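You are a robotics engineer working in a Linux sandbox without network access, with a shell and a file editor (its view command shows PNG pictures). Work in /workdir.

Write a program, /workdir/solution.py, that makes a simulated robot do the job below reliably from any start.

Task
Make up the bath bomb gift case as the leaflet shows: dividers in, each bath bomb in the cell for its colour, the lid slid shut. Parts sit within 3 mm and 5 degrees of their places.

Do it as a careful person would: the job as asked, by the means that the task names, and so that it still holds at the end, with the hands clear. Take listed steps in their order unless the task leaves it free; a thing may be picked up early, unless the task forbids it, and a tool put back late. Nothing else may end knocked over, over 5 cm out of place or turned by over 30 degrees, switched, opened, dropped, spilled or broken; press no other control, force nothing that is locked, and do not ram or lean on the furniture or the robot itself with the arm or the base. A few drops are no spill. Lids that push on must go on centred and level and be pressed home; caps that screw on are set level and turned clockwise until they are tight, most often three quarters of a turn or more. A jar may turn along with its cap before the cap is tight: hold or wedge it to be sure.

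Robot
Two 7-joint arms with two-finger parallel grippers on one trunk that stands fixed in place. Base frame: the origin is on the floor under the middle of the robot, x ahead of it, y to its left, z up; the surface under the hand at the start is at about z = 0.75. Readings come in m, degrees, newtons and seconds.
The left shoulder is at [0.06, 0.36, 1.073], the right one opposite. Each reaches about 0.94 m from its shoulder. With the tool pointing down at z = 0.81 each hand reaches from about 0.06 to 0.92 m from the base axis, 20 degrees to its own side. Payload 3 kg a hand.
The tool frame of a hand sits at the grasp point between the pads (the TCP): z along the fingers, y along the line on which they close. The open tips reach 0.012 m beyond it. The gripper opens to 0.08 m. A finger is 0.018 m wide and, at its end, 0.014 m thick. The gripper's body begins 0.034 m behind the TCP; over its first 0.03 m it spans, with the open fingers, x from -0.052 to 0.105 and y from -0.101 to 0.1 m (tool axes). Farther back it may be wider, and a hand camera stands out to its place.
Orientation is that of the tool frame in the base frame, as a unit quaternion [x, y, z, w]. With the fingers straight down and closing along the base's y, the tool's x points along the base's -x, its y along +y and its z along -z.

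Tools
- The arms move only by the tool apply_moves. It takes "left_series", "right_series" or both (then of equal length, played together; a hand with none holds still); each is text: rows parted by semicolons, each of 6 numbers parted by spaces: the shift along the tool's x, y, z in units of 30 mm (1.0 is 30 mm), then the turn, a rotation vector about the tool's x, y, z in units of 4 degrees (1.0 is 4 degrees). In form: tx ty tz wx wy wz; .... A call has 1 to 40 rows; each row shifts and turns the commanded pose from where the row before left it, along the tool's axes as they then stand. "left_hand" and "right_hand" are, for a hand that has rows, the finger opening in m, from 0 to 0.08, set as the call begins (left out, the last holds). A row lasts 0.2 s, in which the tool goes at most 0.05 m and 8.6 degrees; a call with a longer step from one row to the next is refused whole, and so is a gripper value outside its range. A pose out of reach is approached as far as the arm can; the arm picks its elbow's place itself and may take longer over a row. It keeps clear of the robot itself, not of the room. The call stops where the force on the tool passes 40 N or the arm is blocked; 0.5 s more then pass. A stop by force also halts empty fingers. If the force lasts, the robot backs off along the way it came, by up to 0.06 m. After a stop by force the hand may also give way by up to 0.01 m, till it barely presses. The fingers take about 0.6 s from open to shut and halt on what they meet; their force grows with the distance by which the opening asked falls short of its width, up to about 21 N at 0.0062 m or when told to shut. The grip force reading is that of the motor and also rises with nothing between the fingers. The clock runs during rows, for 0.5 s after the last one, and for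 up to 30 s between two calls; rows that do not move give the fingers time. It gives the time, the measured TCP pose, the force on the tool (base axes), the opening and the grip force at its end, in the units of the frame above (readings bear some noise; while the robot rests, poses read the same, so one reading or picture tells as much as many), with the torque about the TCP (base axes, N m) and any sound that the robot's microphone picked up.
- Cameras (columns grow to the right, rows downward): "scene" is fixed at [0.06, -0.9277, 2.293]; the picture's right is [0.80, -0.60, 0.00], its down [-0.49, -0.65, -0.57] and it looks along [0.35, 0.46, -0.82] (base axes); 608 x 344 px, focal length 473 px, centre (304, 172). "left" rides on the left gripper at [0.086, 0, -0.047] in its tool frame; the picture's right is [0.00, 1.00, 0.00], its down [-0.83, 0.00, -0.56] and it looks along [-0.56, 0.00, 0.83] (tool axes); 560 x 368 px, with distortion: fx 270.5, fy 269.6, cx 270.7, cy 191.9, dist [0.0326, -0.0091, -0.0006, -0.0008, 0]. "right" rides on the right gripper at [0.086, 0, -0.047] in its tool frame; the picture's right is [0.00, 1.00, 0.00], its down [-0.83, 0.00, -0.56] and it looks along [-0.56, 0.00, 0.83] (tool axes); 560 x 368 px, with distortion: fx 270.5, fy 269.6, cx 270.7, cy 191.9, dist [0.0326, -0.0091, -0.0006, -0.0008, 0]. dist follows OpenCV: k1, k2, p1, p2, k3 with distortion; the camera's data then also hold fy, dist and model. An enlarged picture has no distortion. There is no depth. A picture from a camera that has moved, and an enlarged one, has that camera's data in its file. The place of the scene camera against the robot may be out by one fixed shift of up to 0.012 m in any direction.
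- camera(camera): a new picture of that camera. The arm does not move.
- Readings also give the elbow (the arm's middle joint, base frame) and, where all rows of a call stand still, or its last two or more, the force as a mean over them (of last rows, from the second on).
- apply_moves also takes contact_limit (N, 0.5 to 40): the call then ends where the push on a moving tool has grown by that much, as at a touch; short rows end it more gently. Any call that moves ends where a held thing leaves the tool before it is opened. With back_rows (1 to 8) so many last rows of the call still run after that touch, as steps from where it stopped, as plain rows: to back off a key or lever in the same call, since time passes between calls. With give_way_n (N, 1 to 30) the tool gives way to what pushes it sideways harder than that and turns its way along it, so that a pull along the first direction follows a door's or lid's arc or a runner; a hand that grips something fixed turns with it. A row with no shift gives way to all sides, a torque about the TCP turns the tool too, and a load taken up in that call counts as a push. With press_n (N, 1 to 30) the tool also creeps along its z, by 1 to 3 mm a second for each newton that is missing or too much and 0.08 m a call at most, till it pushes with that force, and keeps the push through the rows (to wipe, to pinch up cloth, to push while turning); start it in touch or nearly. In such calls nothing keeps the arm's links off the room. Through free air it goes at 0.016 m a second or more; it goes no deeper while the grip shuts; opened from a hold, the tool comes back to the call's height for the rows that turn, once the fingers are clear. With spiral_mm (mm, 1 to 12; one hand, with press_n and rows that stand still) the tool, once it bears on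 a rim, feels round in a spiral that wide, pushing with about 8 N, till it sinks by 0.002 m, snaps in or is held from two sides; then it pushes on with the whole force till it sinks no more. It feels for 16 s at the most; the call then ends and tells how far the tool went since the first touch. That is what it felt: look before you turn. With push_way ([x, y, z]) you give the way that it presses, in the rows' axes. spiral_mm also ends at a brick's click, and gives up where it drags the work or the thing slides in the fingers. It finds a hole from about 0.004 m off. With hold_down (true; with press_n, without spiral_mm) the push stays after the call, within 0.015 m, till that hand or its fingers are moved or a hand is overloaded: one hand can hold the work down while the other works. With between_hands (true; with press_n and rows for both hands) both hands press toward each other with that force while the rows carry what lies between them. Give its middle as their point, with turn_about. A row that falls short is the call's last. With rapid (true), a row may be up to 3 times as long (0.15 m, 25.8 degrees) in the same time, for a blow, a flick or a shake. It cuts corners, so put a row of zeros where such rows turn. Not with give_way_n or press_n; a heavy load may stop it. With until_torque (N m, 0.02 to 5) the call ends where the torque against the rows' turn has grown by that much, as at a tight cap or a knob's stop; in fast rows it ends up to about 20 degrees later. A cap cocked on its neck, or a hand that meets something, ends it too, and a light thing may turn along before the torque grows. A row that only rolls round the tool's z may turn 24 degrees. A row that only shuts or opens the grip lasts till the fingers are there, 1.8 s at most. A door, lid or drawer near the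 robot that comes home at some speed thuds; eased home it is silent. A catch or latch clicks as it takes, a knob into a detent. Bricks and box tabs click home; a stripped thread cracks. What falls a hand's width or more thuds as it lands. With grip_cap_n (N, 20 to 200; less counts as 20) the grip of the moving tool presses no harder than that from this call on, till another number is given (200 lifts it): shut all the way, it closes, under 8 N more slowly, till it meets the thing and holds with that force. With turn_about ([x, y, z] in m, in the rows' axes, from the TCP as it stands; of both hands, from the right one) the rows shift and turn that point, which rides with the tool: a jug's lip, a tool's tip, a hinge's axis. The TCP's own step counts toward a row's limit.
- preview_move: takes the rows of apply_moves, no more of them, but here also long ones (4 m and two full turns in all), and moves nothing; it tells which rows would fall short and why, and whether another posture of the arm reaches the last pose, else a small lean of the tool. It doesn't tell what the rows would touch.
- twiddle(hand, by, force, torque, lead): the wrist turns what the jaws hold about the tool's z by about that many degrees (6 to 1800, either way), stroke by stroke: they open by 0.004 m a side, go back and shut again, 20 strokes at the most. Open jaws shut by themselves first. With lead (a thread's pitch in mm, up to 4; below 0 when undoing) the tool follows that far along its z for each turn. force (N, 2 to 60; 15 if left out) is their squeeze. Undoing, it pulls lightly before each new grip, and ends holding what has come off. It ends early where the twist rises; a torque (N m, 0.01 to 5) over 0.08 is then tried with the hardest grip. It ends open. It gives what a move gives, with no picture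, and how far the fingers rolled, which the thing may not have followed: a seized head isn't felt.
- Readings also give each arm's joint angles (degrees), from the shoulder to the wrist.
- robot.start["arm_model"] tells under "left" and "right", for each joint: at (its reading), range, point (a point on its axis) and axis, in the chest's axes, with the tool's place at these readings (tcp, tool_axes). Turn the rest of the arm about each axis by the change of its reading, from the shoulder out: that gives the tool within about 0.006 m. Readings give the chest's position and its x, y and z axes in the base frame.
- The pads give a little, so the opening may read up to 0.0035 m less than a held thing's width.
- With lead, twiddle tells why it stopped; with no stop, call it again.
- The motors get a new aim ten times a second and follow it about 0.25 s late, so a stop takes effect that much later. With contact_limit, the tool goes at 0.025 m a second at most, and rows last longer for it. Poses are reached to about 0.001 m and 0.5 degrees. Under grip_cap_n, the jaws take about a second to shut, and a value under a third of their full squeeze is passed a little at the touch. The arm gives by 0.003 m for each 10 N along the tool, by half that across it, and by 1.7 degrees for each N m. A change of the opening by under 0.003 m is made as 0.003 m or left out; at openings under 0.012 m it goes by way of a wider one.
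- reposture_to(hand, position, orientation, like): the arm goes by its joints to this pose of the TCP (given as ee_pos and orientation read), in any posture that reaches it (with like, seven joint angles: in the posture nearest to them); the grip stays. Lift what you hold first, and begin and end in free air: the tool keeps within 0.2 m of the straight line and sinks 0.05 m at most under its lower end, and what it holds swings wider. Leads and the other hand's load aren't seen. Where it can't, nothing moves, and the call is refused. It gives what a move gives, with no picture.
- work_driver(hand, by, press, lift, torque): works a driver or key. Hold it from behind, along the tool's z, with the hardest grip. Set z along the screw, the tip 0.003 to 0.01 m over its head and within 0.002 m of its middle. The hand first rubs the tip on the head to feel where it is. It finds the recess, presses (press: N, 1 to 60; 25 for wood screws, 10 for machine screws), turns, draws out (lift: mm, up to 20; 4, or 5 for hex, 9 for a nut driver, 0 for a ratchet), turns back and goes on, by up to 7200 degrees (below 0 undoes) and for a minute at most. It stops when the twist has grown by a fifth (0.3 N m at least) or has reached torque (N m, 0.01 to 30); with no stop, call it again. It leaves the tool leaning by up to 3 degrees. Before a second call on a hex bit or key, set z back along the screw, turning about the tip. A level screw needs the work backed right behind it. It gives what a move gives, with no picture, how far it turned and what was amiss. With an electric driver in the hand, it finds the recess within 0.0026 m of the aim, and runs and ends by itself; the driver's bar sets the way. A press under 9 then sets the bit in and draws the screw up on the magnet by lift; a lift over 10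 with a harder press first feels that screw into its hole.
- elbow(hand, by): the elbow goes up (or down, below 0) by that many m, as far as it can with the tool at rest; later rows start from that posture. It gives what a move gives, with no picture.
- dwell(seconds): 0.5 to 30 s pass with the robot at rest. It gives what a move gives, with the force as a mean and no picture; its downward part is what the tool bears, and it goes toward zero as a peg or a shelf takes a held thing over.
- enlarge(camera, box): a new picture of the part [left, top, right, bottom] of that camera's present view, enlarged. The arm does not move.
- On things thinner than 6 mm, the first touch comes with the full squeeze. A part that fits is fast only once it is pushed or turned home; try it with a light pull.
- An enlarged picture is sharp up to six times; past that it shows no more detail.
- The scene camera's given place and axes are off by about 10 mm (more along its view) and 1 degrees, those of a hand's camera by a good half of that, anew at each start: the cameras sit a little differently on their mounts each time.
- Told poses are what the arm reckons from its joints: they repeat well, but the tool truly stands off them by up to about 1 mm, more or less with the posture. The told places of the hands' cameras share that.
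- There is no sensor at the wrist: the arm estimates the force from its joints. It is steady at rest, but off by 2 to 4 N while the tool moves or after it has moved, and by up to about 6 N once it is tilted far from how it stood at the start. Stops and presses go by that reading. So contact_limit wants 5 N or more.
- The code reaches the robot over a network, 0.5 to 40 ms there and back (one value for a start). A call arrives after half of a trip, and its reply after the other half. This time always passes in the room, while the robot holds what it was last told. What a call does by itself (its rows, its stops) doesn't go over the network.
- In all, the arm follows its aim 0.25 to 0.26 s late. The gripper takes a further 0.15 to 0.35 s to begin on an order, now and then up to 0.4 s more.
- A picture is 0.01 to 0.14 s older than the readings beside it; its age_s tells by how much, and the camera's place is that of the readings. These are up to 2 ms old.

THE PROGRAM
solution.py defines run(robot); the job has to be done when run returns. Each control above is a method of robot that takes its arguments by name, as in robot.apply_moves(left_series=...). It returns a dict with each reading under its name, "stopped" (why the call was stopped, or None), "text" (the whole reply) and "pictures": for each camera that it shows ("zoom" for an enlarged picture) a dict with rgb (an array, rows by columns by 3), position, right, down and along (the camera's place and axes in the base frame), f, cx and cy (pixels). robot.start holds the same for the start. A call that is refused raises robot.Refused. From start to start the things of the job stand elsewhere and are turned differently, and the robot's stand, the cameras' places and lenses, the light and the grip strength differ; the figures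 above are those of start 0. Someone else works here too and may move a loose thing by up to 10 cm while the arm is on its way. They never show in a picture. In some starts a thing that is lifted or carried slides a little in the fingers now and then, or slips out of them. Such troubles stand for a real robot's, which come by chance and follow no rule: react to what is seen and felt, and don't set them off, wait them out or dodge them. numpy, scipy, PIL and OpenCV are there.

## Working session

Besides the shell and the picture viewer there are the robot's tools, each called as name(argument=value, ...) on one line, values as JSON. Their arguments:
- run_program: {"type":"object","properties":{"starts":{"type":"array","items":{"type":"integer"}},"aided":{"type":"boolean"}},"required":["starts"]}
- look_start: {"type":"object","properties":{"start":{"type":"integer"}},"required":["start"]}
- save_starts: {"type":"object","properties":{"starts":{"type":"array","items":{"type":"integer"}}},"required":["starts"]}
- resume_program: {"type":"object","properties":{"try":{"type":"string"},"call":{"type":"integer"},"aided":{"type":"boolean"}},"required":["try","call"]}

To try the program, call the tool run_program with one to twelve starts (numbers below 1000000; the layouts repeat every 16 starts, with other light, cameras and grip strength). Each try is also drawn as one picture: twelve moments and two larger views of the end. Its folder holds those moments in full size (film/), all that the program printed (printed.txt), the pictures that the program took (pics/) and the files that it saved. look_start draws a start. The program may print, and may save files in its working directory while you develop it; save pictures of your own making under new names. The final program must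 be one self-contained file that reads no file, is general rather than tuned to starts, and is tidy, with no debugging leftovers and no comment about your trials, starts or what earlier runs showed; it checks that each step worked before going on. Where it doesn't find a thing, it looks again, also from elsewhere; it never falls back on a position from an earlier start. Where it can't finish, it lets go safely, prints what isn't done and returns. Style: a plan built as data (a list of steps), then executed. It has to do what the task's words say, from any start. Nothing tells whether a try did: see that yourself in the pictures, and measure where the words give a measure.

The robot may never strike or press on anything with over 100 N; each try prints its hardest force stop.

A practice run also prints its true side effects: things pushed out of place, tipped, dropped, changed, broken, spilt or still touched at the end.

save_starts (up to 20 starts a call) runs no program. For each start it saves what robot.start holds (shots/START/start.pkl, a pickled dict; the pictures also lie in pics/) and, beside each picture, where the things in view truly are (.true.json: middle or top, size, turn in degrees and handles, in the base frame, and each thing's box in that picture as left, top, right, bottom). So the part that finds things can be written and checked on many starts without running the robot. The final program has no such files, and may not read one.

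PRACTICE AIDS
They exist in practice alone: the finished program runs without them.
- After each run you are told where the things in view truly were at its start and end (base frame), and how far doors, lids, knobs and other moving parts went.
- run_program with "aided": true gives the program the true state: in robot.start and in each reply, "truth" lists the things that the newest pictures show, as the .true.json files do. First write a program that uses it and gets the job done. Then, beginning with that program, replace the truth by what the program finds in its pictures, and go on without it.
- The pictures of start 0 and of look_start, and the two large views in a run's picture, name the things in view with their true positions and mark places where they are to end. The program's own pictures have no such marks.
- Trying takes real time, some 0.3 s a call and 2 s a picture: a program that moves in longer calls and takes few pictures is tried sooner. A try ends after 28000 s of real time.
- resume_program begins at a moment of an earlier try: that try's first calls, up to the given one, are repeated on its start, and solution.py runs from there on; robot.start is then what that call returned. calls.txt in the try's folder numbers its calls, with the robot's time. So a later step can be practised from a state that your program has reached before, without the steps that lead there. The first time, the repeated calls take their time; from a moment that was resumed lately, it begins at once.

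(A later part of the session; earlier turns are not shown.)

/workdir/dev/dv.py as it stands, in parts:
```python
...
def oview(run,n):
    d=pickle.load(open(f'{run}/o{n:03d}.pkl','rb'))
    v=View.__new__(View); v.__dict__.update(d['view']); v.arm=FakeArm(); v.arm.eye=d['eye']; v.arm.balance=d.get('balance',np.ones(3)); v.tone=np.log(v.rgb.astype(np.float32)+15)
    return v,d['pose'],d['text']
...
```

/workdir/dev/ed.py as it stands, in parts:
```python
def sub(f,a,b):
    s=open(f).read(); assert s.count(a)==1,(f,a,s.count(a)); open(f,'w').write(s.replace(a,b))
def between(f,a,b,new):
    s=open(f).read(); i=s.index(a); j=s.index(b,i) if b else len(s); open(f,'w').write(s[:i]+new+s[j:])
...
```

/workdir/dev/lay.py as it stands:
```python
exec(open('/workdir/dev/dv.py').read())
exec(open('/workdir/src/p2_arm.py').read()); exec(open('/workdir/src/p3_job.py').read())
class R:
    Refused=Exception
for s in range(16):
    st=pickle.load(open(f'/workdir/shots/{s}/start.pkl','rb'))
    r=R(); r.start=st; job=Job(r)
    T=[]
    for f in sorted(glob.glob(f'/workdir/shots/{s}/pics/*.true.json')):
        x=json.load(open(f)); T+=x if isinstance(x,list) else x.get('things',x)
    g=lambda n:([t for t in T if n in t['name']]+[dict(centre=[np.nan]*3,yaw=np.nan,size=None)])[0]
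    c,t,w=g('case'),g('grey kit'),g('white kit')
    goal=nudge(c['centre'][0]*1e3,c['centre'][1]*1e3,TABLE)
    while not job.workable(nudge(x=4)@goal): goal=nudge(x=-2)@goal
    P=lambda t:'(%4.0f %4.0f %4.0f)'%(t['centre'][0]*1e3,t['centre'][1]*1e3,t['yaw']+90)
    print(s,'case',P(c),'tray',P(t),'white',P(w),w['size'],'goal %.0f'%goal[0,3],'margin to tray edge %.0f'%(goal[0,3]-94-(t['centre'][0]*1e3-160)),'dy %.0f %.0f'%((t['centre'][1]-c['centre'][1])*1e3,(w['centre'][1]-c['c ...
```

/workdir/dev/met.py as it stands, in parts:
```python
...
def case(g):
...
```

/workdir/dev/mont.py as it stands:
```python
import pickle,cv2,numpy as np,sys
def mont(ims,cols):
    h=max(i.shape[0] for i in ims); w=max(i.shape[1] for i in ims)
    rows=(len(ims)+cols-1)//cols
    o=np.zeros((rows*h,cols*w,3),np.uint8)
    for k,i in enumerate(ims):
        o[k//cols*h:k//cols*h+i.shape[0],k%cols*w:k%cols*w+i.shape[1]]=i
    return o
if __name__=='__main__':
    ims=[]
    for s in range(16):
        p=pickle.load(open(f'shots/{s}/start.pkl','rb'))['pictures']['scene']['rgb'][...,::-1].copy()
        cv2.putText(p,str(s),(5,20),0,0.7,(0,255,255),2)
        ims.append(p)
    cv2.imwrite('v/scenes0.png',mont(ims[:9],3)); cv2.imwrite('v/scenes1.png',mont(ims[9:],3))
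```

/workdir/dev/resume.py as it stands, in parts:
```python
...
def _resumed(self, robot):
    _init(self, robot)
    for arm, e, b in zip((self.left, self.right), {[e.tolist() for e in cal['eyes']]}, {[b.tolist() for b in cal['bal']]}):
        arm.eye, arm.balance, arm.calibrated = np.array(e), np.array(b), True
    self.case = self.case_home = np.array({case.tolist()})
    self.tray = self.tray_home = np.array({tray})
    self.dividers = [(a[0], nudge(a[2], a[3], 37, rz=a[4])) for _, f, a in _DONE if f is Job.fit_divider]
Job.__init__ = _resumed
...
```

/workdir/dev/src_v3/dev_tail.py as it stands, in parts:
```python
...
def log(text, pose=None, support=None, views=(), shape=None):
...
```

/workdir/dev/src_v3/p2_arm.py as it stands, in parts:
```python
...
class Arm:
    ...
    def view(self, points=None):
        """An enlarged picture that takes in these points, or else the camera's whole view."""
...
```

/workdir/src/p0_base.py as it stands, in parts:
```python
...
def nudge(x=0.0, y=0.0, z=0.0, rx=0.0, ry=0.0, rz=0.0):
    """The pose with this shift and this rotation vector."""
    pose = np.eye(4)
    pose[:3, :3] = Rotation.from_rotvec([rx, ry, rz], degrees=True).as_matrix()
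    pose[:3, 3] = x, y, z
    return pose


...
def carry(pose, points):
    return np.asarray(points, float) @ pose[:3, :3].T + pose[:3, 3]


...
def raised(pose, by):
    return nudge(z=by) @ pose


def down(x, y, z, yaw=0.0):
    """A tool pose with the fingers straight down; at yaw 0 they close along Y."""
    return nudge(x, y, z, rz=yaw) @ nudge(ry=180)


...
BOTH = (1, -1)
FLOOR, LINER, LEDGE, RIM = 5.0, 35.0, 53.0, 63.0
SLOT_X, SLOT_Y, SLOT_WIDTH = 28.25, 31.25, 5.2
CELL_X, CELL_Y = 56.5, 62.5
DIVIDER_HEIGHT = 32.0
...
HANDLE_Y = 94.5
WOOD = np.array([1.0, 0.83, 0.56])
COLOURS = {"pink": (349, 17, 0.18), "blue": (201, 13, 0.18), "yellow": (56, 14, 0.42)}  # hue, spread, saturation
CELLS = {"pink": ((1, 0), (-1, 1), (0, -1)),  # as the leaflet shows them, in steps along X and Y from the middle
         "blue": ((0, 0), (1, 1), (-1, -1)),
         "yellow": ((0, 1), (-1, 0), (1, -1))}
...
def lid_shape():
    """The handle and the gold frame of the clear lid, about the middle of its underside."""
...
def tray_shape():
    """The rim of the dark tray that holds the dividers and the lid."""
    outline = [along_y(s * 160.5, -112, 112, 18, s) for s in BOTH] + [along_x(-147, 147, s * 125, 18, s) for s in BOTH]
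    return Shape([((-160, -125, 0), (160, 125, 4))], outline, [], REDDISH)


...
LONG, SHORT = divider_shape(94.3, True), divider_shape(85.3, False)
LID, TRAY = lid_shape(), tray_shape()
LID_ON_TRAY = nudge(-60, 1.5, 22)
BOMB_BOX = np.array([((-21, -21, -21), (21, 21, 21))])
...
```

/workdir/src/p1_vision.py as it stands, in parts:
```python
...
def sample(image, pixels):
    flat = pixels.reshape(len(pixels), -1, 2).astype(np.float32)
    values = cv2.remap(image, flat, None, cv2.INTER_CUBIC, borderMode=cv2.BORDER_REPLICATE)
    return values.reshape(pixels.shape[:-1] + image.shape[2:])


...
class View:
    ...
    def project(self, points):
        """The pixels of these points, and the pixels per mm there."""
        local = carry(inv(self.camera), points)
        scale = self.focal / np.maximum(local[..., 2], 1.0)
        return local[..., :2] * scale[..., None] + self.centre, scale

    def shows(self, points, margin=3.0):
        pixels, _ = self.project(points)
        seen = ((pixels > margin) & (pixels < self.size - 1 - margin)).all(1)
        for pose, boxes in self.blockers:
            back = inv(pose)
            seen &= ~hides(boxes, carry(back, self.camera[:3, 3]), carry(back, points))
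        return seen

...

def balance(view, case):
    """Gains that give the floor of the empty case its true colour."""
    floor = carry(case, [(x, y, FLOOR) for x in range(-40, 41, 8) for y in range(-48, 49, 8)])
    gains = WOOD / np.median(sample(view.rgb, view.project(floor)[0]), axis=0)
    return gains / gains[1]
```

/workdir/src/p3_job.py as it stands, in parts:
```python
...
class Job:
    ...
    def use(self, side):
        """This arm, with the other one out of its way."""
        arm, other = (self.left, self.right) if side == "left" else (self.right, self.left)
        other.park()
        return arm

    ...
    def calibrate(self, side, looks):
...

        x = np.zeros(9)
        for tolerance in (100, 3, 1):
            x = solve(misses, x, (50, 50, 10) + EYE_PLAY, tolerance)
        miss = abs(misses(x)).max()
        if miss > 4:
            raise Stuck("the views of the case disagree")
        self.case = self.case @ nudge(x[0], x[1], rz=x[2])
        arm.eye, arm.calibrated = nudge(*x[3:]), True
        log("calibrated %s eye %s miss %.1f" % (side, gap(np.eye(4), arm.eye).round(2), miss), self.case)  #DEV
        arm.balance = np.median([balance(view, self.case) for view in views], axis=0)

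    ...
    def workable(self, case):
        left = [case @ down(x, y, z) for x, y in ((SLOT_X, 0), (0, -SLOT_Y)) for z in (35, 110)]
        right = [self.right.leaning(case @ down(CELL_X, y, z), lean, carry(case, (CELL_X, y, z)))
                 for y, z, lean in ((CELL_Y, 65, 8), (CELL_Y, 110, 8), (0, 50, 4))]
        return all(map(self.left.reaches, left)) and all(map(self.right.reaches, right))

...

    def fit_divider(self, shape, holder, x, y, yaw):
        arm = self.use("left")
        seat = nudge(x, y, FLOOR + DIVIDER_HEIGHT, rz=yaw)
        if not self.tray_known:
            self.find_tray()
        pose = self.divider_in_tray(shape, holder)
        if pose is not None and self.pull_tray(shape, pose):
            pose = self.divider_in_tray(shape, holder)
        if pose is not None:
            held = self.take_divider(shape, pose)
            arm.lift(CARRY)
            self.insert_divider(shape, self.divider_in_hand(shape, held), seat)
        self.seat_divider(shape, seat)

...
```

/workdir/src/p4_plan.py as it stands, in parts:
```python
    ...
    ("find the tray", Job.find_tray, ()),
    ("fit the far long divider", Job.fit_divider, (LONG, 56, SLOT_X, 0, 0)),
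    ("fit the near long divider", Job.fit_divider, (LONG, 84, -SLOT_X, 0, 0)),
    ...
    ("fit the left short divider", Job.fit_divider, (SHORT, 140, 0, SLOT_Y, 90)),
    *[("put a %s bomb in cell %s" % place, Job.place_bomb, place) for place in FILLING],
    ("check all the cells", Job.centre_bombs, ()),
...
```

```bash
cd /workdir; cat > dev/t_lid3.py <<'E'
import re,glob,numpy as np
for run in sorted(glob.glob('/workdir/runs/02[4-8]_start*')):
    L=open(run+'/log.txt').read()
    for seg in L.split('===== slide the lid shut')[1:]:
        held=re.findall(r'lid held \[([^\]]*)\]',seg)
        shut=re.findall(r'lid shut \[([^\]]*)\]',seg)
        if len(held)<3 or not shut: continue
        h=np.array([[float(x) for x in s.split()] for s in held[:2]]).sum(0)
        cs=[[float(x) for x in s.split()] for s in re.findall(r'see_case \[([^\]]*)\]',seg)]
        tail=seg[seg.rindex('front edge'):]
        mv=re.findall(r'mv l t=\S+ n=\d+ \[([^\]]*)\] yaw \S+ F (\[[^\]]*\])(.*)',tail)[0]
        print(run[-11:],'held',h[:3].round(1),'shut y',shut[-1].split()[1],'tcp-case(right) %.1f'%(float(mv[0].split()[1])-cs[-2][1]),'tcp-case(left after) %.1f'%(float(mv[0].split()[1])-cs[-1][1]),'case r-l %.1f'%(cs[-2][1]-cs[-1][1]),mv[1],'STOP' in mv[2], re.findall('front edge.*',tail)[0])
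E
python3 dev/t_lid3.py
```

```text
024_start34 held [ 0.9  0.6 -1.2] shut y -0.91 tcp-case(right) 94.7 tcp-case(left after) 95.0 case r-l 0.3 [0.9, 6.3, 2.6] False front edge 75.7 52.4
024_start48 held [1.1 1.8 3.6] shut y -0.62 tcp-case(right) 94.0 tcp-case(left after) 95.1 case r-l 1.2 [-2.5, 6.2, 8.2] False front edge 75.6 52.3
024_start49 held [0.2 1.6 0.8] shut y -0.24 tcp-case(right) 93.6 tcp-case(left after) 94.9 case r-l 1.3 [4.2, 2.6, -3.0] False front edge 76.1 52.5
024_start50 held [-0.8  1.9 -1.3] shut y -0.45 tcp-case(right) 92.1 tcp-case(left after) 94.9 case r-l 2.8 [0.8, -0.1, -5.4] False front edge 76.5 52.7
024_start51 held [ 0.6  2.  -0.4] shut y -0.58 tcp-case(right) 94.2 tcp-case(left after) 95.9 case r-l 1.7 [0.2, 5.8, -2.4] False front edge 75.6 51.9
024_start52 held [-1.9  3.5 -0.2] shut y -0.72 tcp-case(right) 93.0 tcp-case(left after) 94.9 case r-l 1.9 [-1.9, 4.8, 5.3] False front edge 75.1 52.6
024_start53 held [ 1.1  1.6 -8.5] shut y -0.31 tcp-case(right) 95.0 tcp-case(left after) 95.5 case r-l 0.5 [-0.4, 4.9, -0.9] False front edge 75.9 52.3
024_start54 held [ 0.   1.9 -2. ] shut y 0.99 tcp-case(right) 91.7 tcp-case(left after) 97.8 case r-l 6.1 [-1.4, 2.6, -6.4] False front edge 76.1 51.6
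024_start55 held [-0.1  2.3 -1.9] shut y -0.29 tcp-case(right) 93.1 tcp-case(left after) 95.8 case r-l 2.7 [-0.4, 4.3, -4.3] False front edge 75.8 52.1
024_start56 held [ 1.8  0.8 -1.5] shut y -0.36 tcp-case(right) 95.2 tcp-case(left after) 95.5 case r-l 0.3 [-2.3, 2.4, -1.0] False front edge 74.6 53.1
026_start16 held [-0.   2.3 -0.2] shut y -0.19 tcp-case(right) 93.4 tcp-case(left after) 96.1 case r-l 2.8 [0.4, 4.4, -3.8] False front edge 76.8 51.4
026_start17 held [-0.2  1.1 -0.9] shut y -0.43 tcp-case(right) 94.3 tcp-case(left after) 95.5 case r-l 1.3 [2.6, 3.5, 0.8] False front edge 75.2 52.4
026_start20 held [ 1.4  1.2 -1.2] shut y -0.23 tcp-case(right) 95.3 tcp-case(left after) 97.0 case r-l 1.7 [0.2, 5.2, -1.8] False front edge 75.0 52.8
026_start23 held [ 0.9 -0.6 -1.7] shut y -0.65 tcp-case(right) 96.6 tcp-case(left after) 95.3 case r-l -1.3 [-0.1, 4.6, -2.0] False front edge 75.4 52.1
026_start26 held [ 0.8  0.8 -1.3] shut y -0.48 tcp-case(right) 94.2 tcp-case(left after) 95.0 case r-l 0.8 [0.1, 2.9, -2.0] False front edge 75.6 51.9
026_start31 held [-0.8 -0.3 -1.2] shut y -0.32 tcp-case(right) 95.5 tcp-case(left after) 95.6 case r-l 0.1 [0.6, 4.4, -4.2] False front edge 75.6 52.9
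028_start57 held [1.  0.2 0.1] shut y -0.46 tcp-case(right) 95.6 tcp-case(left after) 95.5 case r-l -0.0 [-1.0, 3.4, -2.5] False front edge 75.1 51.8
028_start59 held [ 1.1  0.2 -1.7] shut y -0.68 tcp-case(right) 94.9 tcp-case(left after) 94.9 case r-l -0.0 [-0.9, 7.3, 3.0] False front edge 75.4 52.5
028_start60 held [-0.8 -1.9  2. ] shut y 2.53 tcp-case(right) 96.6 tcp-case(left after) 98.0 case r-l 1.5 [1.4, 0.0, 7.9] False front edge 75.5 55.3
028_start60 held [-0.8  2.8 -0.9] shut y -0.32 tcp-case(right) 93.3 tcp-case(left after) 95.7 case r-l 2.3 [-1.3, 2.7, 3.2] False front edge 75.2 52.6
028_start61 held [-0.   0.3 -0.2] shut y -0.73 tcp-case(right) 95.7 tcp-case(left after) 94.8 case r-l -0.9 [1.4, 2.6, -2.3] False front edge 76.5 52.5
028_start62 held [ 0.8  0.4 -0.6] shut y -0.86 tcp-case(right) 94.7 tcp-case(left after) 95.2 case r-l 0.5 [0.9, 3.0, -3.1] False front edge 75.3 52.7
028_start63 held [-0.8  1.3  0.3] shut y -0.58 tcp-case(right) 93.9 tcp-case(left after) 95.8 case r-l 1.9 [0.3, 4.8, 0.0] False front edge 76.3 52.5
028_start64 held [-0.   1.2 -1.3] shut y -0.77 tcp-case(right) 94.4 tcp-case(left after) 94.7 case r-l 0.2 [-3.6, 3.7, -3.0] False front edge 75.1 53.1
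028_start66 held [ 1.   0.5 -0. ] shut y -0.74 tcp-case(right) 95.6 tcp-case(left after) 95.9 case r-l 0.3 [1.1, 3.9, 2.7] False front edge 74.8 52.4
028_start67 held [ 0.5  0.3 -1.2] shut y -0.49 tcp-case(right) 95.6 tcp-case(left after) 95.9 case r-l 0.4 [-1.3, 3.6, -0.3] False front edge 75.8 52.0
028_start68 held [ 1.5  0.3 -1.2] shut y -0.66 tcp-case(right) 95.8 tcp-case(left after) 95.9 case r-l 0.1 [1.4, 4.9, -2.1] False front edge 75.7 52.1
```

```bash
cd /workdir; cat > dev/t_mask.py <<'E'
exec(open('/workdir/dev/dv.py').read())
ims=[]
for n in (70,84,94):
    v,_,_=oview('/workdir/runs/028_start65',n)
    print(v.arm.balance)
    b=(v.rgb*v.arm.balance/255).astype(np.float32); soft=cv2.GaussianBlur(b,(0,0),1.3*v.focal/200)
    h,s,val=cv2.split(cv2.cvtColor(soft,cv2.COLOR_RGB2HSV))
    m=(abs(h-56)<14)&(s>0.42)&(val>0.1)
    ims+=[np.dstack([m*255]*3).astype(np.uint8)[::-1,::-1],cv2.applyColorMap(np.clip((h-25)*7,0,255).astype(np.uint8),cv2.COLORMAP_JET)[::-1,::-1],cv2.applyColorMap(np.clip(s*255,0,255).astype(np.uint8),cv2.COLORMAP_JET)[::-1,::-1]]
cv2.imwrite('/workdir/v/a.png',mont([np.ascontiguousarray(i) for i in ims],3))
E
python3 dev/t_mask.py
```

```text
[1.06 1.   0.98]
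[1.06 1.   0.98]
[1.06 1.   0.98]
```

View /workdir/v/a.png

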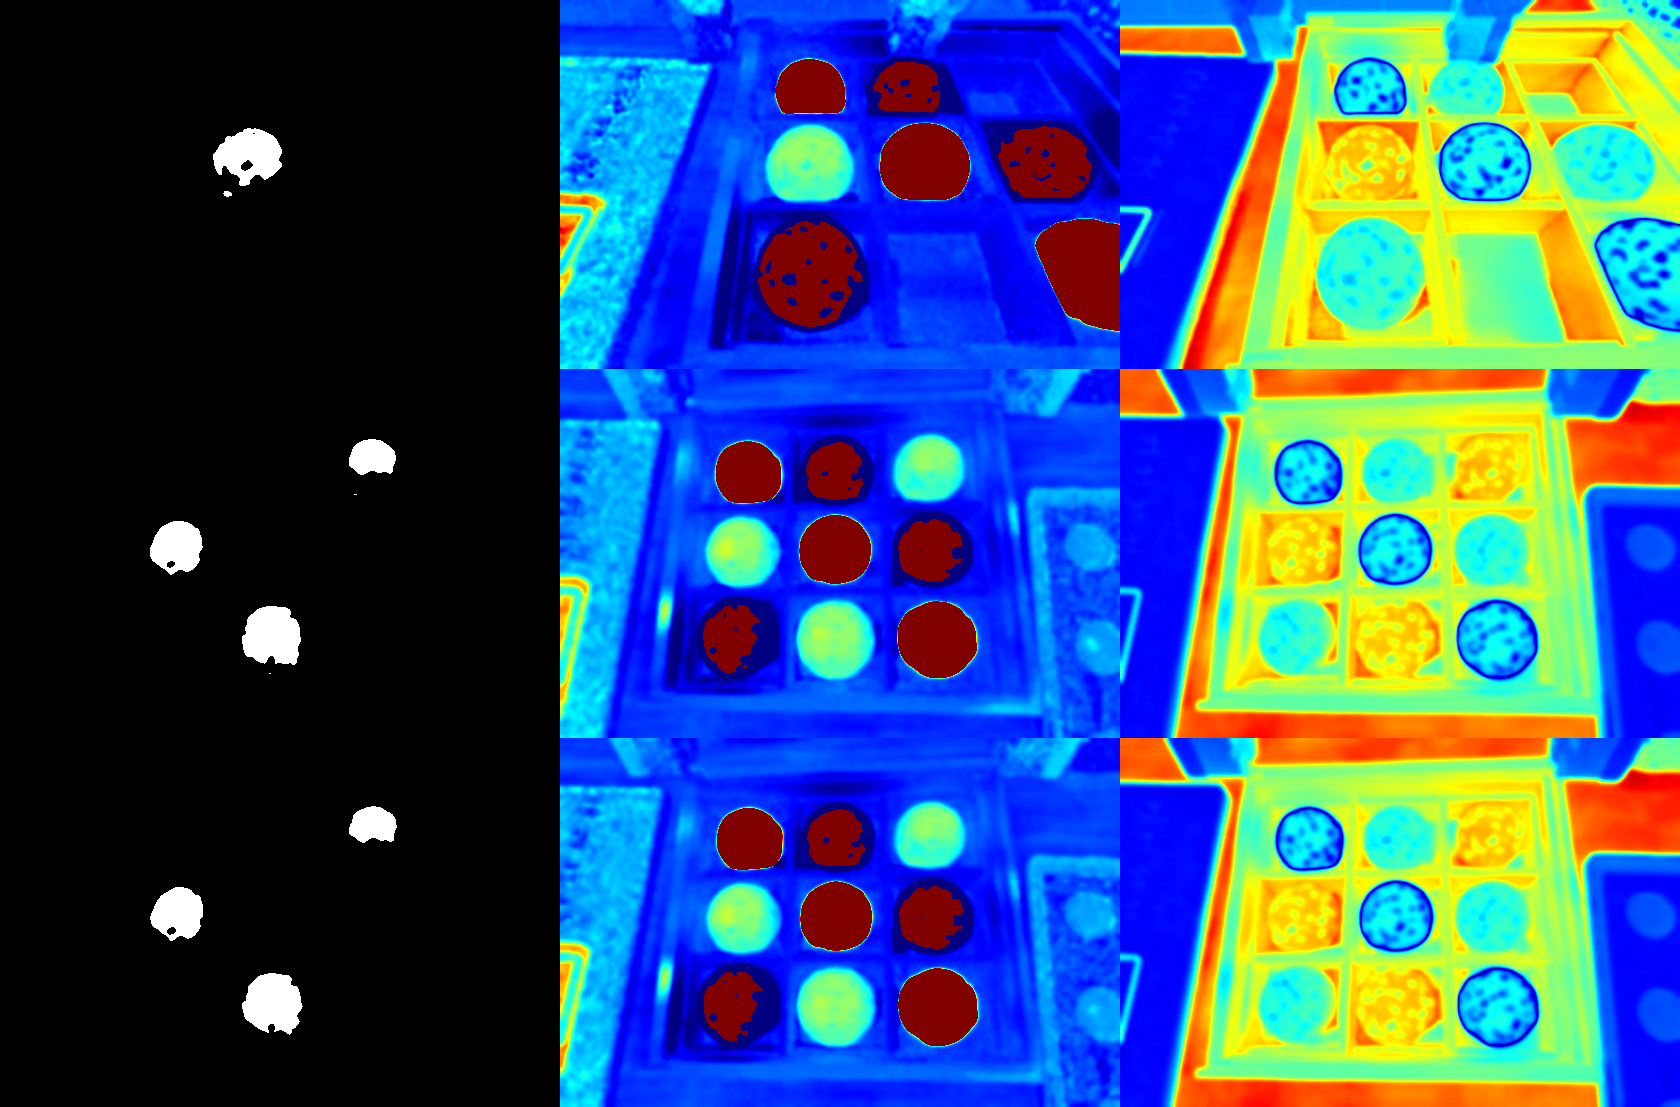

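```bash
cd /workdir; cat > dev/t_hue.py <<'E'
exec(open('/workdir/dev/dv.py').read())
import re
def hsv(v,P,bal):
    b=cv2.GaussianBlur((v.rgb*bal/255).astype(np.float32),(0,0),1.3*np.median(v.project(P)[1]))
    P=P[v.shows(P)]
    return cv2.cvtColor(sample(b,v.project(P)[0]).reshape(-1,1,3),cv2.COLOR_RGB2HSV)[:,0]
for run in sorted(glob.glob('/workdir/runs/02[3468]_start*')):
    L=open(run+'/log.txt').read()
    m=re.findall(r'^cells .*#(\d+)',L,re.M)
    if len(m)<2: continue
    v0,_,_=oview(run,int(m[0])); _,c0,_=oview(run,int(m[0])-1)
    v,_,_=oview(run,int(m[-1])); _,c,_=oview(run,int(m[-1])-1)
    bal=v.arm.balance
    disc=np.array([(x,y,0) for x in range(-17,18,2) for y in range(-17,18,2) if x*x+y*y<17**2])
    col=lambda k:np.concatenate([carry(c,disc+(x*CELL_X,y*CELL_Y,30)) for x,y in CELLS[k]])
    empt=carry(c0,[(x,y,30) for x in range(-80,81,2) for y in range(-90,91,2)])
    rim=carry(c,[(s*90,y,RIM) for s in BOTH for y in range(-90,80,2)]+[(x,99,LEDGE) for x in range(-80,80,2)])
    Y,P,B,E,R=hsv(v,col('yellow'),bal),hsv(v,col('pink'),bal),hsv(v,col('blue'),bal),hsv(v0,empt,bal),hsv(v,rim,bal)
    P[:,0]=(P[:,0]+180)%360+180
    q=lambda a,*p:np.percentile(a,p).round(0).astype(int)
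    print(run[-11:],bal,'Y',q(Y[:,0],3,50,97),q(100*Y[:,1],3,50),'empty',q(E[:,0],50,90,99),q(100*E[:,1],50),'rim',q(R[:,0],50),q(100*R[:,1],50),'P',q(P[:,0],3,50,97),q(100*P[:,1],3),'B',q(B[:,0],3,50,97),q(100*B[:,1],3))
E
python3 dev/t_hue.py
```

```text
023_start40 [0.99 1.   1.03] Y [45 47 49] [53 64] empty [ 45 353 359] [52] rim [36] [45] P [351 353 360] [31] B [201 202 204] [26]
024_start34 [1.   1.   1.01] Y [45 47 48] [54 65] empty [34 35 36] [46] rim [36] [44] P [351 354 360] [32] B [201 203 204] [27]
024_start48 [0.99 1.   0.99] Y [45 47 48] [53 65] empty [34 35 36] [47] rim [36] [44] P [350 353 359] [32] B [201 203 204] [28]
024_start49 [1.02 1.   1.04] Y [44 47 47] [55 66] empty [34 35 36] [48] rim [36] [47] P [354 356 363] [34] B [198 200 202] [24]
024_start50 [0.96 1.   0.98] Y [41 44 45] [56 66] empty [31 33 34] [52] rim [34] [48] P [355 357 364] [35] B [198 200 203] [20]
024_start51 [0.95 1.   1.  ] Y [44 47 48] [54 65] empty [34 35 36] [50] rim [37] [46] P [353 355 362] [32] B [198 200 202] [25]
024_start52 [0.99 1.   1.05] Y [43 46 48] [54 65] empty [34 35 36] [48] rim [36] [46] P [352 354 361] [32] B [201 203 204] [26]
024_start53 [1.04 1.   1.02] Y [44 47 48] [55 65] empty [34 35 35] [48] rim [36] [45] P [350 352 359] [32] B [203 204 205] [29]
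024_start54 [1.03 1.   1.02] Y [45 47 48] [54 65] empty [35 36 37] [48] rim [37] [44] P [353 356 363] [32] B [198 200 202] [26]
024_start55 [1. 1. 1.] Y [44 46 48] [54 65] empty [34 35 36] [47] rim [36] [46] P [352 354 361] [32] B [200 203 204] [25]
024_start56 [1.06 1.   0.95] Y [44 47 48] [53 64] empty [35 36 37] [47] rim [37] [46] P [353 355 362] [32] B [198 200 202] [26]
026_start16 [1.01 1.   0.98] Y [44 47 48] [54 65] empty [34 35 35] [47] rim [36] [44] P [351 354 360] [33] B [201 203 204] [27]
026_start17 [0.97 1.   1.05] Y [44 46 48] [55 66] empty [34 35 36] [49] rim [36] [46] P [352 354 362] [33] B [201 203 204] [27]
026_start20 [0.98 1.   1.01] Y [44 47 48] [55 66] empty [34 35 36] [49] rim [36] [47] P [352 354 362] [33] B [200 202 204] [27]
026_start23 [1. 1. 1.] Y [44 47 48] [55 66] empty [34 35 36] [47] rim [36] [45] P [351 353 360] [33] B [201 203 204] [27]
026_start26 [1.03 1.   0.98] Y [45 47 48] [53 64] empty [34 35 36] [46] rim [36] [44] P [351 354 360] [32] B [199 201 203] [27]
026_start31 [1.04 1.   0.95] Y [45 47 48] [55 64] empty [35 36 37] [47] rim [36] [44] P [352 355 362] [32] B [199 201 202] [26]
028_start57 [1.04 1.   0.96] Y [44 47 48] [55 65] empty [34 35 36] [46] rim [37] [46] P [353 355 362] [32] B [198 200 202] [27]
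028_start58 [1.06 1.   0.94] Y [44 47 48] [55 65] empty [35 36 37] [46] rim [37] [45] P [354 356 363] [33] B [197 199 201] [26]
028_start59 [1.01 1.   1.01] Y [46 47 48] [54 65] empty [35 37 37] [50] rim [36] [46] P [349 353 362] [32] B [201 203 205] [29]
028_start60 [0.98 1.   1.03] Y [43 47 48] [53 64] empty [34 35 36] [48] rim [36] [45] P [351 353 360] [31] B [202 203 204] [27]
028_start61 [1.04 1.   0.95] Y [46 47 48] [54 64] empty [35 36 38] [49] rim [37] [46] P [353 356 363] [31] B [198 200 202] [27]
028_start62 [0.99 1.   1.02] Y [45 47 48] [55 64] empty [34 35 36] [47] rim [36] [43] P [352 355 361] [32] B [200 201 203] [25]
028_start63 [1.01 1.   1.  ] Y [44 47 48] [54 64] empty [34 35 35] [46] rim [36] [44] P [351 353 359] [32] B [202 203 204] [28]
028_start64 [1.02 1.   0.95] Y [44 46 47] [54 65] empty [34 35 37] [48] rim [36] [45] P [355 357 364] [33] B [195 198 200] [23]
028_start65 [1.06 1.   0.98] Y [40 43 48] [55 66] empty [31 31 32] [51] rim [33] [48] P [354 356 363] [34] B [201 202 204] [19]
028_start66 [0.98 1.   1.03] Y [44 47 48] [54 66] empty [34 35 36] [48] rim [36] [46] P [352 354 361] [33] B [201 203 204] [25]
028_start67 [1.04 1.   0.98] Y [44 47 48] [54 65] empty [35 36 37] [49] rim [37] [46] P [353 355 362] [32] B [199 201 202] [26]
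028_start68 [1.   1.   1.01] Y [44 47 48] [55 66] empty [34 35 36] [48] rim [36] [47] P [351 354 360] [32] B [202 203 204] [29]
```

```bash
cd /workdir; cat > dev/t_hue2.py <<'E'
exec(open('/workdir/dev/dv.py').read())
import re
def hs(c): 
    h=cv2.cvtColor(np.float32([[c/c.max()]]),cv2.COLOR_RGB2HSV)[0,0]; return '%.1f/%.2f'%(h[0],h[1])
for run in sorted(glob.glob('/workdir/runs/02[468]_start*')):
    L=open(run+'/log.txt').read()
    m=re.findall(r'^cells .*#(\d+)',L,re.M)
    if len(m)<2: continue
    cal=re.findall(r'^cal .*#(\d+)',L,re.M)[-4:]
    v,_,_=oview(run,int(m[-1])); _,c,_=oview(run,int(m[-1])-1)
    disc=np.array([(x,y,0) for x in range(-17,18,2) for y in range(-17,18,2) if x*x+y*y<17**2])
    Y=np.median(sample(v.rgb,v.project(np.concatenate([carry(c,disc+(x*CELL_X,y*CELL_Y,30)) for x,y in CELLS['yellow']]))[0]),0).astype(float)
    A=[];F=[]
    for n in cal:
        w,p,_=oview(run,int(n))
        F.append(np.median(sample(w.rgb,w.project(carry(p,[(x, y, FLOOR) for x in range(-40, 41, 8) for y in range(-48, 49, 8)]))[0]),0))
        A.append(sample(cv2.GaussianBlur(w.rgb.astype(np.float32),(0,0),1.5),w.project(carry(p,[(x,y,RIM) for x in range(-84,85,4) for y in range(-96,97,4)]))[0]))
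    A=np.concatenate(A); out=[]
    for lo,hi in ((60,255),(60,120),(120,180),(100,200),(180,220)):
        a=A[(A.max(1)>lo)&(A.max(1)<=hi)]
        r=np.median(a/a[:,1:2],0); out.append('%s %s %d'%(hs(Y/r*WOOD),r[[0,2]],len(a)//100))
    print(run[-7:],np.median(F,0).round(),' | '.join(out))
E
python3 dev/t_hue2.py 2>/dev/null
```

```text
start34 [208. 173. 116.] 49.8/0.63 [1.25 0.65] 82 | 58.8/0.52 [1.39 0.55] 32 | 49.0/0.64 [1.24 0.66] 29 | 49.5/0.63 [1.25 0.65] 53 | 47.3/0.65 [1.21 0.67] 17
start48 [178. 146. 100.] 49.7/0.63 [1.26 0.66] 80 | 57.5/0.53 [1.38 0.56] 39 | 48.0/0.65 [1.23 0.67] 33 | 48.2/0.65 [1.23 0.67] 53 | 46.7/0.66 [1.21 0.68] 7
start49 [198. 166. 109.] 49.0/0.64 [1.23 0.62] 82 | 57.1/0.53 [1.36 0.53] 34 | 47.9/0.65 [1.21 0.63] 31 | 48.4/0.64 [1.22 0.63] 61 | 46.7/0.67 [1.19 0.65] 16
start50 [252. 202. 138.] 49.3/0.63 [1.34 0.65] 84 | 60.2/0.50 [1.51 0.54] 10 | 57.3/0.53 [1.48 0.57] 33 | 56.4/0.55 [1.46 0.58] 46 | 47.6/0.65 [1.31 0.67] 15
start51 [209. 166. 112.] 49.6/0.62 [1.31 0.64] 83 | 59.4/0.50 [1.46 0.54] 26 | 49.5/0.62 [1.31 0.64] 33 | 49.8/0.61 [1.32 0.64] 56 | 47.2/0.64 [1.27 0.67] 17
start52 [201. 166. 107.] 50.4/0.62 [1.26 0.62] 82 | 59.5/0.50 [1.4  0.52] 31 | 49.9/0.63 [1.26 0.63] 27 | 49.9/0.62 [1.26 0.63] 57 | 47.5/0.65 [1.21 0.64] 23
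start53 [164. 142.  94.] 49.9/0.63 [1.2  0.64] 79 | 56.2/0.55 [1.3  0.57] 43 | 47.9/0.65 [1.17 0.66] 36 | 48.5/0.65 [1.18 0.66] 49 | 46.5/0.68 [1.14 0.7 ] 0
start54 [204. 174. 116.] 49.4/0.63 [1.21 0.63] 82 | 57.7/0.53 [1.33 0.54] 30 | 48.6/0.64 [1.19 0.64] 31 | 49.0/0.64 [1.2  0.63] 56 | 47.5/0.66 [1.17 0.66] 18
start55 [200. 166. 111.] 49.2/0.62 [1.26 0.65] 81 | 57.6/0.51 [1.39 0.55] 35 | 48.1/0.64 [1.24 0.67] 30 | 48.4/0.63 [1.25 0.66] 56 | 46.4/0.65 [1.21 0.67] 16
start56 [185. 162. 115.] 48.9/0.62 [1.17 0.68] 81 | 57.2/0.52 [1.3  0.58] 38 | 47.7/0.64 [1.15 0.69] 32 | 47.9/0.64 [1.16 0.69] 59 | 46.8/0.65 [1.14 0.71] 10
start16 [183. 152. 104.] 49.9/0.63 [1.25 0.66] 81 | 58.2/0.52 [1.38 0.56] 38 | 48.2/0.64 [1.22 0.68] 31 | 48.6/0.64 [1.23 0.67] 51 | 46.9/0.66 [1.2  0.69] 10
start17 [190. 154.  98.] 49.2/0.64 [1.3  0.62] 81 | 57.9/0.52 [1.44 0.52] 36 | 47.9/0.65 [1.27 0.63] 30 | 48.2/0.65 [1.28 0.63] 57 | 46.3/0.67 [1.24 0.64] 14
start20 [174. 142.  94.] 49.7/0.63 [1.28 0.63] 80 | 58.3/0.52 [1.42 0.54] 39 | 47.6/0.65 [1.24 0.66] 35 | 48.1/0.65 [1.25 0.65] 53 | 46.6/0.66 [1.23 0.66] 5
start23 [176. 146.  98.] 50.0/0.63 [1.25 0.65] 79 | 58.2/0.52 [1.38 0.56] 40 | 48.2/0.65 [1.22 0.67] 35 | 48.6/0.65 [1.23 0.67] 53 | 47.1/0.66 [1.2  0.68] 4
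start26 [200. 170. 118.] 49.9/0.61 [1.22 0.66] 82 | 58.7/0.51 [1.34 0.57] 34 | 48.9/0.63 [1.2  0.67] 29 | 49.4/0.62 [1.21 0.67] 58 | 47.7/0.64 [1.18 0.69] 18
start31 [192. 165. 117.] 50.0/0.62 [1.21 0.67] 81 | 58.2/0.52 [1.33 0.58] 35 | 48.5/0.64 [1.18 0.69] 31 | 49.0/0.63 [1.19 0.69] 56 | 47.3/0.65 [1.16 0.71] 14
start57 [214. 186. 132.] 49.4/0.62 [1.19 0.67] 82 | 59.2/0.51 [1.33 0.57] 28 | 49.5/0.63 [1.19 0.68] 26 | 50.0/0.62 [1.2  0.67] 53 | 47.2/0.65 [1.15 0.7 ] 25
start58 [195. 171. 122.] 49.6/0.63 [1.18 0.68] 80 | 59.1/0.51 [1.31 0.58] 36 | 48.2/0.64 [1.15 0.7 ] 28 | 48.6/0.64 [1.16 0.7 ] 54 | 47.5/0.65 [1.14 0.72] 16
start59 [156. 131.  88.] 49.9/0.64 [1.23 0.65] 75 | 55.4/0.57 [1.32 0.58] 47 | 47.9/0.66 [1.19 0.67] 28 | 48.2/0.66 [1.2  0.67] 40 | nan/nan [nan nan] 0
start60 [193. 156. 102.] 49.6/0.62 [1.28 0.63] 81 | 58.7/0.51 [1.42 0.53] 36 | 48.2/0.64 [1.26 0.64] 30 | 48.7/0.63 [1.27 0.64] 58 | 46.8/0.65 [1.23 0.65] 14
start61 [186. 159. 112.] 49.7/0.62 [1.19 0.68] 82 | 57.0/0.53 [1.3 0.6] 31 | 48.9/0.63 [1.18 0.69] 35 | 49.1/0.63 [1.18 0.69] 61 | 47.5/0.66 [1.15 0.72] 15
start62 [208. 170. 112.] 49.7/0.62 [1.27 0.63] 83 | 59.0/0.50 [1.41 0.54] 27 | 49.5/0.62 [1.26 0.64] 30 | 49.6/0.62 [1.27 0.63] 57 | 47.3/0.65 [1.22 0.66] 22
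start63 [178. 150. 100.] 50.4/0.63 [1.24 0.65] 81 | 57.9/0.53 [1.36 0.57] 37 | 48.9/0.64 [1.22 0.67] 34 | 49.2/0.64 [1.22 0.67] 56 | 47.1/0.66 [1.19 0.68] 9
start64 [229. 194. 138.] 48.9/0.62 [1.23 0.67] 83 | 59.1/0.50 [1.38 0.57] 20 | 53.7/0.57 [1.3  0.62] 28 | 52.4/0.58 [1.29 0.63] 51 | 46.9/0.65 [1.19 0.7 ] 22
start65 [246. 217. 150.] 50.0/0.61 [1.24 0.66] 83 | 60.4/0.48 [1.38 0.56] 12 | 58.3/0.52 [1.35 0.58] 30 | 57.5/0.53 [1.34 0.59] 43 | 48.6/0.63 [1.21 0.68] 14
start66 [208. 170. 111.] 49.4/0.63 [1.28 0.63] 82 | 58.2/0.52 [1.41 0.53] 28 | 49.1/0.64 [1.27 0.64] 32 | 49.5/0.63 [1.28 0.63] 55 | 46.9/0.66 [1.23 0.65] 17
start67 [196. 169. 116.] 49.8/0.63 [1.2  0.66] 80 | 58.9/0.52 [1.33 0.56] 35 | 48.4/0.64 [1.17 0.67] 29 | 49.0/0.64 [1.18 0.67] 55 | 47.5/0.66 [1.16 0.69] 15
start68 [162. 135.  90.] 50.2/0.64 [1.25 0.64] 78 | 57.7/0.54 [1.37 0.56] 42 | 48.0/0.66 [1.21 0.67] 36 | 48.5/0.66 [1.22 0.66] 45 | 46.7/0.68 [1.18 0.7 ] 0
```

```bash
cd /workdir; cat > dev/t_hue3.py <<'E'
exec(open('/workdir/dev/dv.py').read())
import re
def hs(c): return cv2.cvtColor(np.float32([[c/c.max()]]),cv2.COLOR_RGB2HSV)[0,0][:2]*(1,100)
res={}; rows=[]
for run in sorted(glob.glob('/workdir/runs/02[468]_start*')):
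    L=open(run+'/log.txt').read()
    m=re.findall(r'^cells .*#(\d+)',L,re.M)
    if len(m)<2: continue
    cal=re.findall(r'^cal .*#(\d+)',L,re.M)
    v,_,_=oview(run,int(m[-1])); _,c,_=oview(run,int(m[-1])-1)
    disc=np.array([(x,y,0) for x in range(-17,18,2) for y in range(-17,18,2) if x*x+y*y<17**2])
    Y=np.median(sample(v.rgb,v.project(np.concatenate([carry(c,disc+(x*CELL_X,y*CELL_Y,30)) for x,y in CELLS['yellow']]))[0]),0).astype(float)
    A=[]
    for n in cal[-4:]:
        w,p,_=oview(run,int(n))
        A.append(sample(w.rgb,w.project(carry(p,[(x,y,RIM) for x in range(-84,85,4) for y in range(-96,97,4)]))[0]).astype(float))
    B=np.concatenate(A); g=B[:,1]
    st={'mean':B.mean(0),'median':np.median(B,0),'geo':np.exp(np.log(B+1).mean(0)),'meanviews':np.mean([a.mean(0) for a in A],0),
        'dark40':B[g<np.percentile(g,40)].mean(0),'dark60':B[g<np.percentile(g,60)].mean(0),'unclipped':B[B.max(1)<225].mean(0),'medchroma':np.median(B/(B[:,1:2]+1e-3),0)}
    for k,r in st.items(): res.setdefault(k,[]).append((r/r[1],Y))
for k,l in res.items():
    ref=np.median([r*np.array(1) for r,_ in l],0)
    h=np.array([hs(Y/r*ref) for r,Y in l])
    print(k,ref.round(3),'hue',h[:,0].min().round(1),np.median(h[:,0]).round(1),h[:,0].max().round(1),'sd %.2f'%h[:,0].std(),'sat',h[:,1].min().round(),h[:,1].max().round())
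E
python3 dev/t_hue3.py 2>/dev/null
```

```text
mean [1.26 1.   0.64] hue 46.8 47.5 48.1 sd 0.38 sat 64.0 66.0
median [1.26 1.   0.66] hue 46.0 48.0 49.9 sd 0.81 sat 63.0 66.0
geo [1.29 1.   0.6 ] hue 46.7 47.5 48.3 sd 0.43 sat 64.0 67.0
meanviews [1.26 1.   0.64] hue 46.8 47.5 48.1 sd 0.38 sat 64.0 66.0
dark40 [1.38 1.   0.54] hue 46.6 47.8 48.5 sd 0.50 sat 64.0 67.0
dark60 [1.33 1.   0.59] hue 46.7 47.7 48.4 sd 0.44 sat 64.0 67.0
unclipped [1.26 1.   0.63] hue 46.6 47.3 49.8 sd 0.63 sat 62.0 67.0
medchroma [1.25 1.   0.65] hue 46.6 47.4 48.1 sd 0.42 sat 64.0 67.0
```

```bash
cd /workdir; cp -r src dev/src_v4; python3 - <<'E'
exec(open('/workdir/dev/ed.py').read())
sub(p0,'WOOD = np.array([1.0, 0.83, 0.56])','WOOD = np.array([1.26, 1.0, 0.64])')
sub(p0,'"yellow": (56, 14, 0.42)','"yellow": (55, 14, 0.42)')
sub(p0,'''LID, TRAY = lid_shape(), tray_shape()
''','''DIVIDERS = {  # the shape, where along X its holder is on the tray, and its seat in the case
    "far long": (LONG, 56, nudge(SLOT_X, 0, FLOOR + DIVIDER_HEIGHT)),
    "near long": (LONG, 84, nudge(-SLOT_X, 0, FLOOR + DIVIDER_HEIGHT)),
    "right short": (SHORT, 112, nudge(0, -SLOT_Y, FLOOR + DIVIDER_HEIGHT, rz=90)),
    "left short": (SHORT, 140, nudge(0, SLOT_Y, FLOOR + DIVIDER_HEIGHT, rz=90))}
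LID, TRAY = lid_shape(), tray_shape()
''')
sub(p1,'''def balance(view, case):
    """Gains that give the floor of the empty case its true colour."""
    floor = carry(case, [(x, y, FLOOR) for x in range(-40, 41, 8) for y in range(-48, 49, 8)])
    gains = WOOD / np.median(sample(view.rgb, view.project(floor)[0]), axis=0)
    return gains / gains[1]''','''def balance(views, case):
    """Gains that give the inside of the empty case its true colour."""
    mouth = carry(case, [(x, y, RIM) for x in range(-84, 85, 4) for y in range(-96, 97, 4)])
    gains = WOOD / np.mean([sample(view.rgb, view.project(mouth)[0]) for view in views], axis=(0, 1))
    return gains / gains[1]''')
sub(p3,'''        arm.eye, arm.calibrated = nudge(*x[3:]), True
''','''        arm.eye, arm.calibrated = nudge(*x[3:]), True
''')
sub(p3,'arm.balance = np.median([balance(view, self.case) for view in views], axis=0)','arm.balance = balance(views, self.case)')
sub(p3,'''        left = [case @ down(x, y, z) for x, y in ((SLOT_X, 0), (0, -SLOT_Y)) for z in (35, 110)]
''','''        left = [raised(case @ seat @ shape.hold, z) for shape, _, seat in DIVIDERS.values() for z in (9, 115)]
''')
sub(p3,'''    def fit_divider(self, shape, holder, x, y, yaw):
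        arm = self.use("left")
        seat = nudge(x, y, FLOOR + DIVIDER_HEIGHT, rz=yaw)
''','''    def fit_divider(self, shape, holder, seat):
        arm = self.use("left")
''')
between(p4,'''    ("fit the far long divider"''','''    *[("put a %s bomb''','''    *[("fit the %s divider" % name, Job.fit_divider, divider) for name, divider in DIVIDERS.items()],
''')
E
cat dev/ed.py; sed -n 1,25p src/p4_plan.py; sed -i 's/self.dividers = \[(a\[0\], nudge(a\[2\], a\[3\], 37, rz=a\[4\]))/self.dividers = [(a[0], a[2])/' dev/resume.py; python3 dev/lay.py | cut -c1-25,80-130
```

```text
def sub(f,a,b):
    s=open(f).read(); assert s.count(a)==1,(f,a,s.count(a)); open(f,'w').write(s.replace(a,b))
def between(f,a,b,new):
    s=open(f).read(); i=s.index(a); j=s.index(b,i) if b else len(s); open(f,'w').write(s[:i]+new+s[j:])
p0,p1,p2,p3,p4=['/workdir/src/'+n for n in ('p0_base.py','p1_vision.py','p2_arm.py','p3_job.py','p4_plan.py')]


# ---------------------------------------------------------------- the plan

TRIES = 5
PLAN = [
    ("find the case", Job.find_case, ()),
    ("calibrate the left camera", Job.calibrate, ("left", ((25, 48, 0), (0, 35, 90), (-30, 15, 0), (-75, 35, -70)))),
    ("bring the case within reach", Job.bring_case, ()),
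    ("calibrate the right camera", Job.calibrate, ("right", ((-15, 48, 0), (0, 35, -90), (30, 15, 0), (65, 35, 60)))),
    ("find the tray", Job.find_tray, ()),
    *[("fit the %s divider" % name, Job.fit_divider, divider) for name, divider in DIVIDERS.items()],
    *[("put a %s bomb in cell %s" % place, Job.place_bomb, place) for place in FILLING],
    ("check all the cells", Job.centre_bombs, ()),
    ("slide the lid shut", Job.shut_lid, ()),
    ("push the tray back", Job.push_tray_back, ()),
]
LEAVING = [
    ("let go", Job.let_go, ()),
    ("take the hands clear", Job.stand_clear, ()),
]


def carry_out(job, name, step, arguments):
    """Do one step; after a mishap let go, look again and have another try. True if it got done."""
0 case ( 753 -115    0) t215, 0.018] goal 675 margin to tray edge nan dy nan
1 case ( 662   92   -2) t638 margin to tray edge 72 dy 270 nan [  60.  360. 
2 case ( 760   16    2) t692 margin to tray edge 73 dy 249 nan [  60.  360. 
3 case ( 700   50    0) t215, 0.018] goal 670 margin to tray edge nan dy nan
4 case ( 727  113  -15) t621 margin to tray edge -5 dy 286 nan [  60.  360. 
5 case ( 724   61    0) t215, 0.018] goal 662 margin to tray edge nan dy nan
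6 case ( 595  -41   -1) t215, 0.018] goal 595 margin to tray edge nan dy nan
7 case ( 724   69   15) t656 margin to tray edge 39 dy 279 nan [  60.  360. 
8 case ( 781   14    0) t215, 0.018] goal 693 margin to tray edge nan dy nan
9 case ( 761   91    6) t215, 0.018] goal 639 margin to tray edge nan dy nan
10 case ( 802  -96   -2) .215, 0.018] goal 688 margin to tray edge nan dy na
11 case ( 596  107    6) .215, 0.018] goal 596 margin to tray edge nan dy na
12 case ( 707   49   -3) .215, 0.018] goal 671 margin to tray edge nan dy na
13 case ( 590  109    1)  590 margin to tray edge 75 dy 257 nan [  60.  360.
14 case ( 732 -101   -8) .215, 0.018] goal 684 margin to tray edge nan dy na
15 case ( 710  -96   -3)  688 margin to tray edge 70 dy 289 nan [  60.  360.
```

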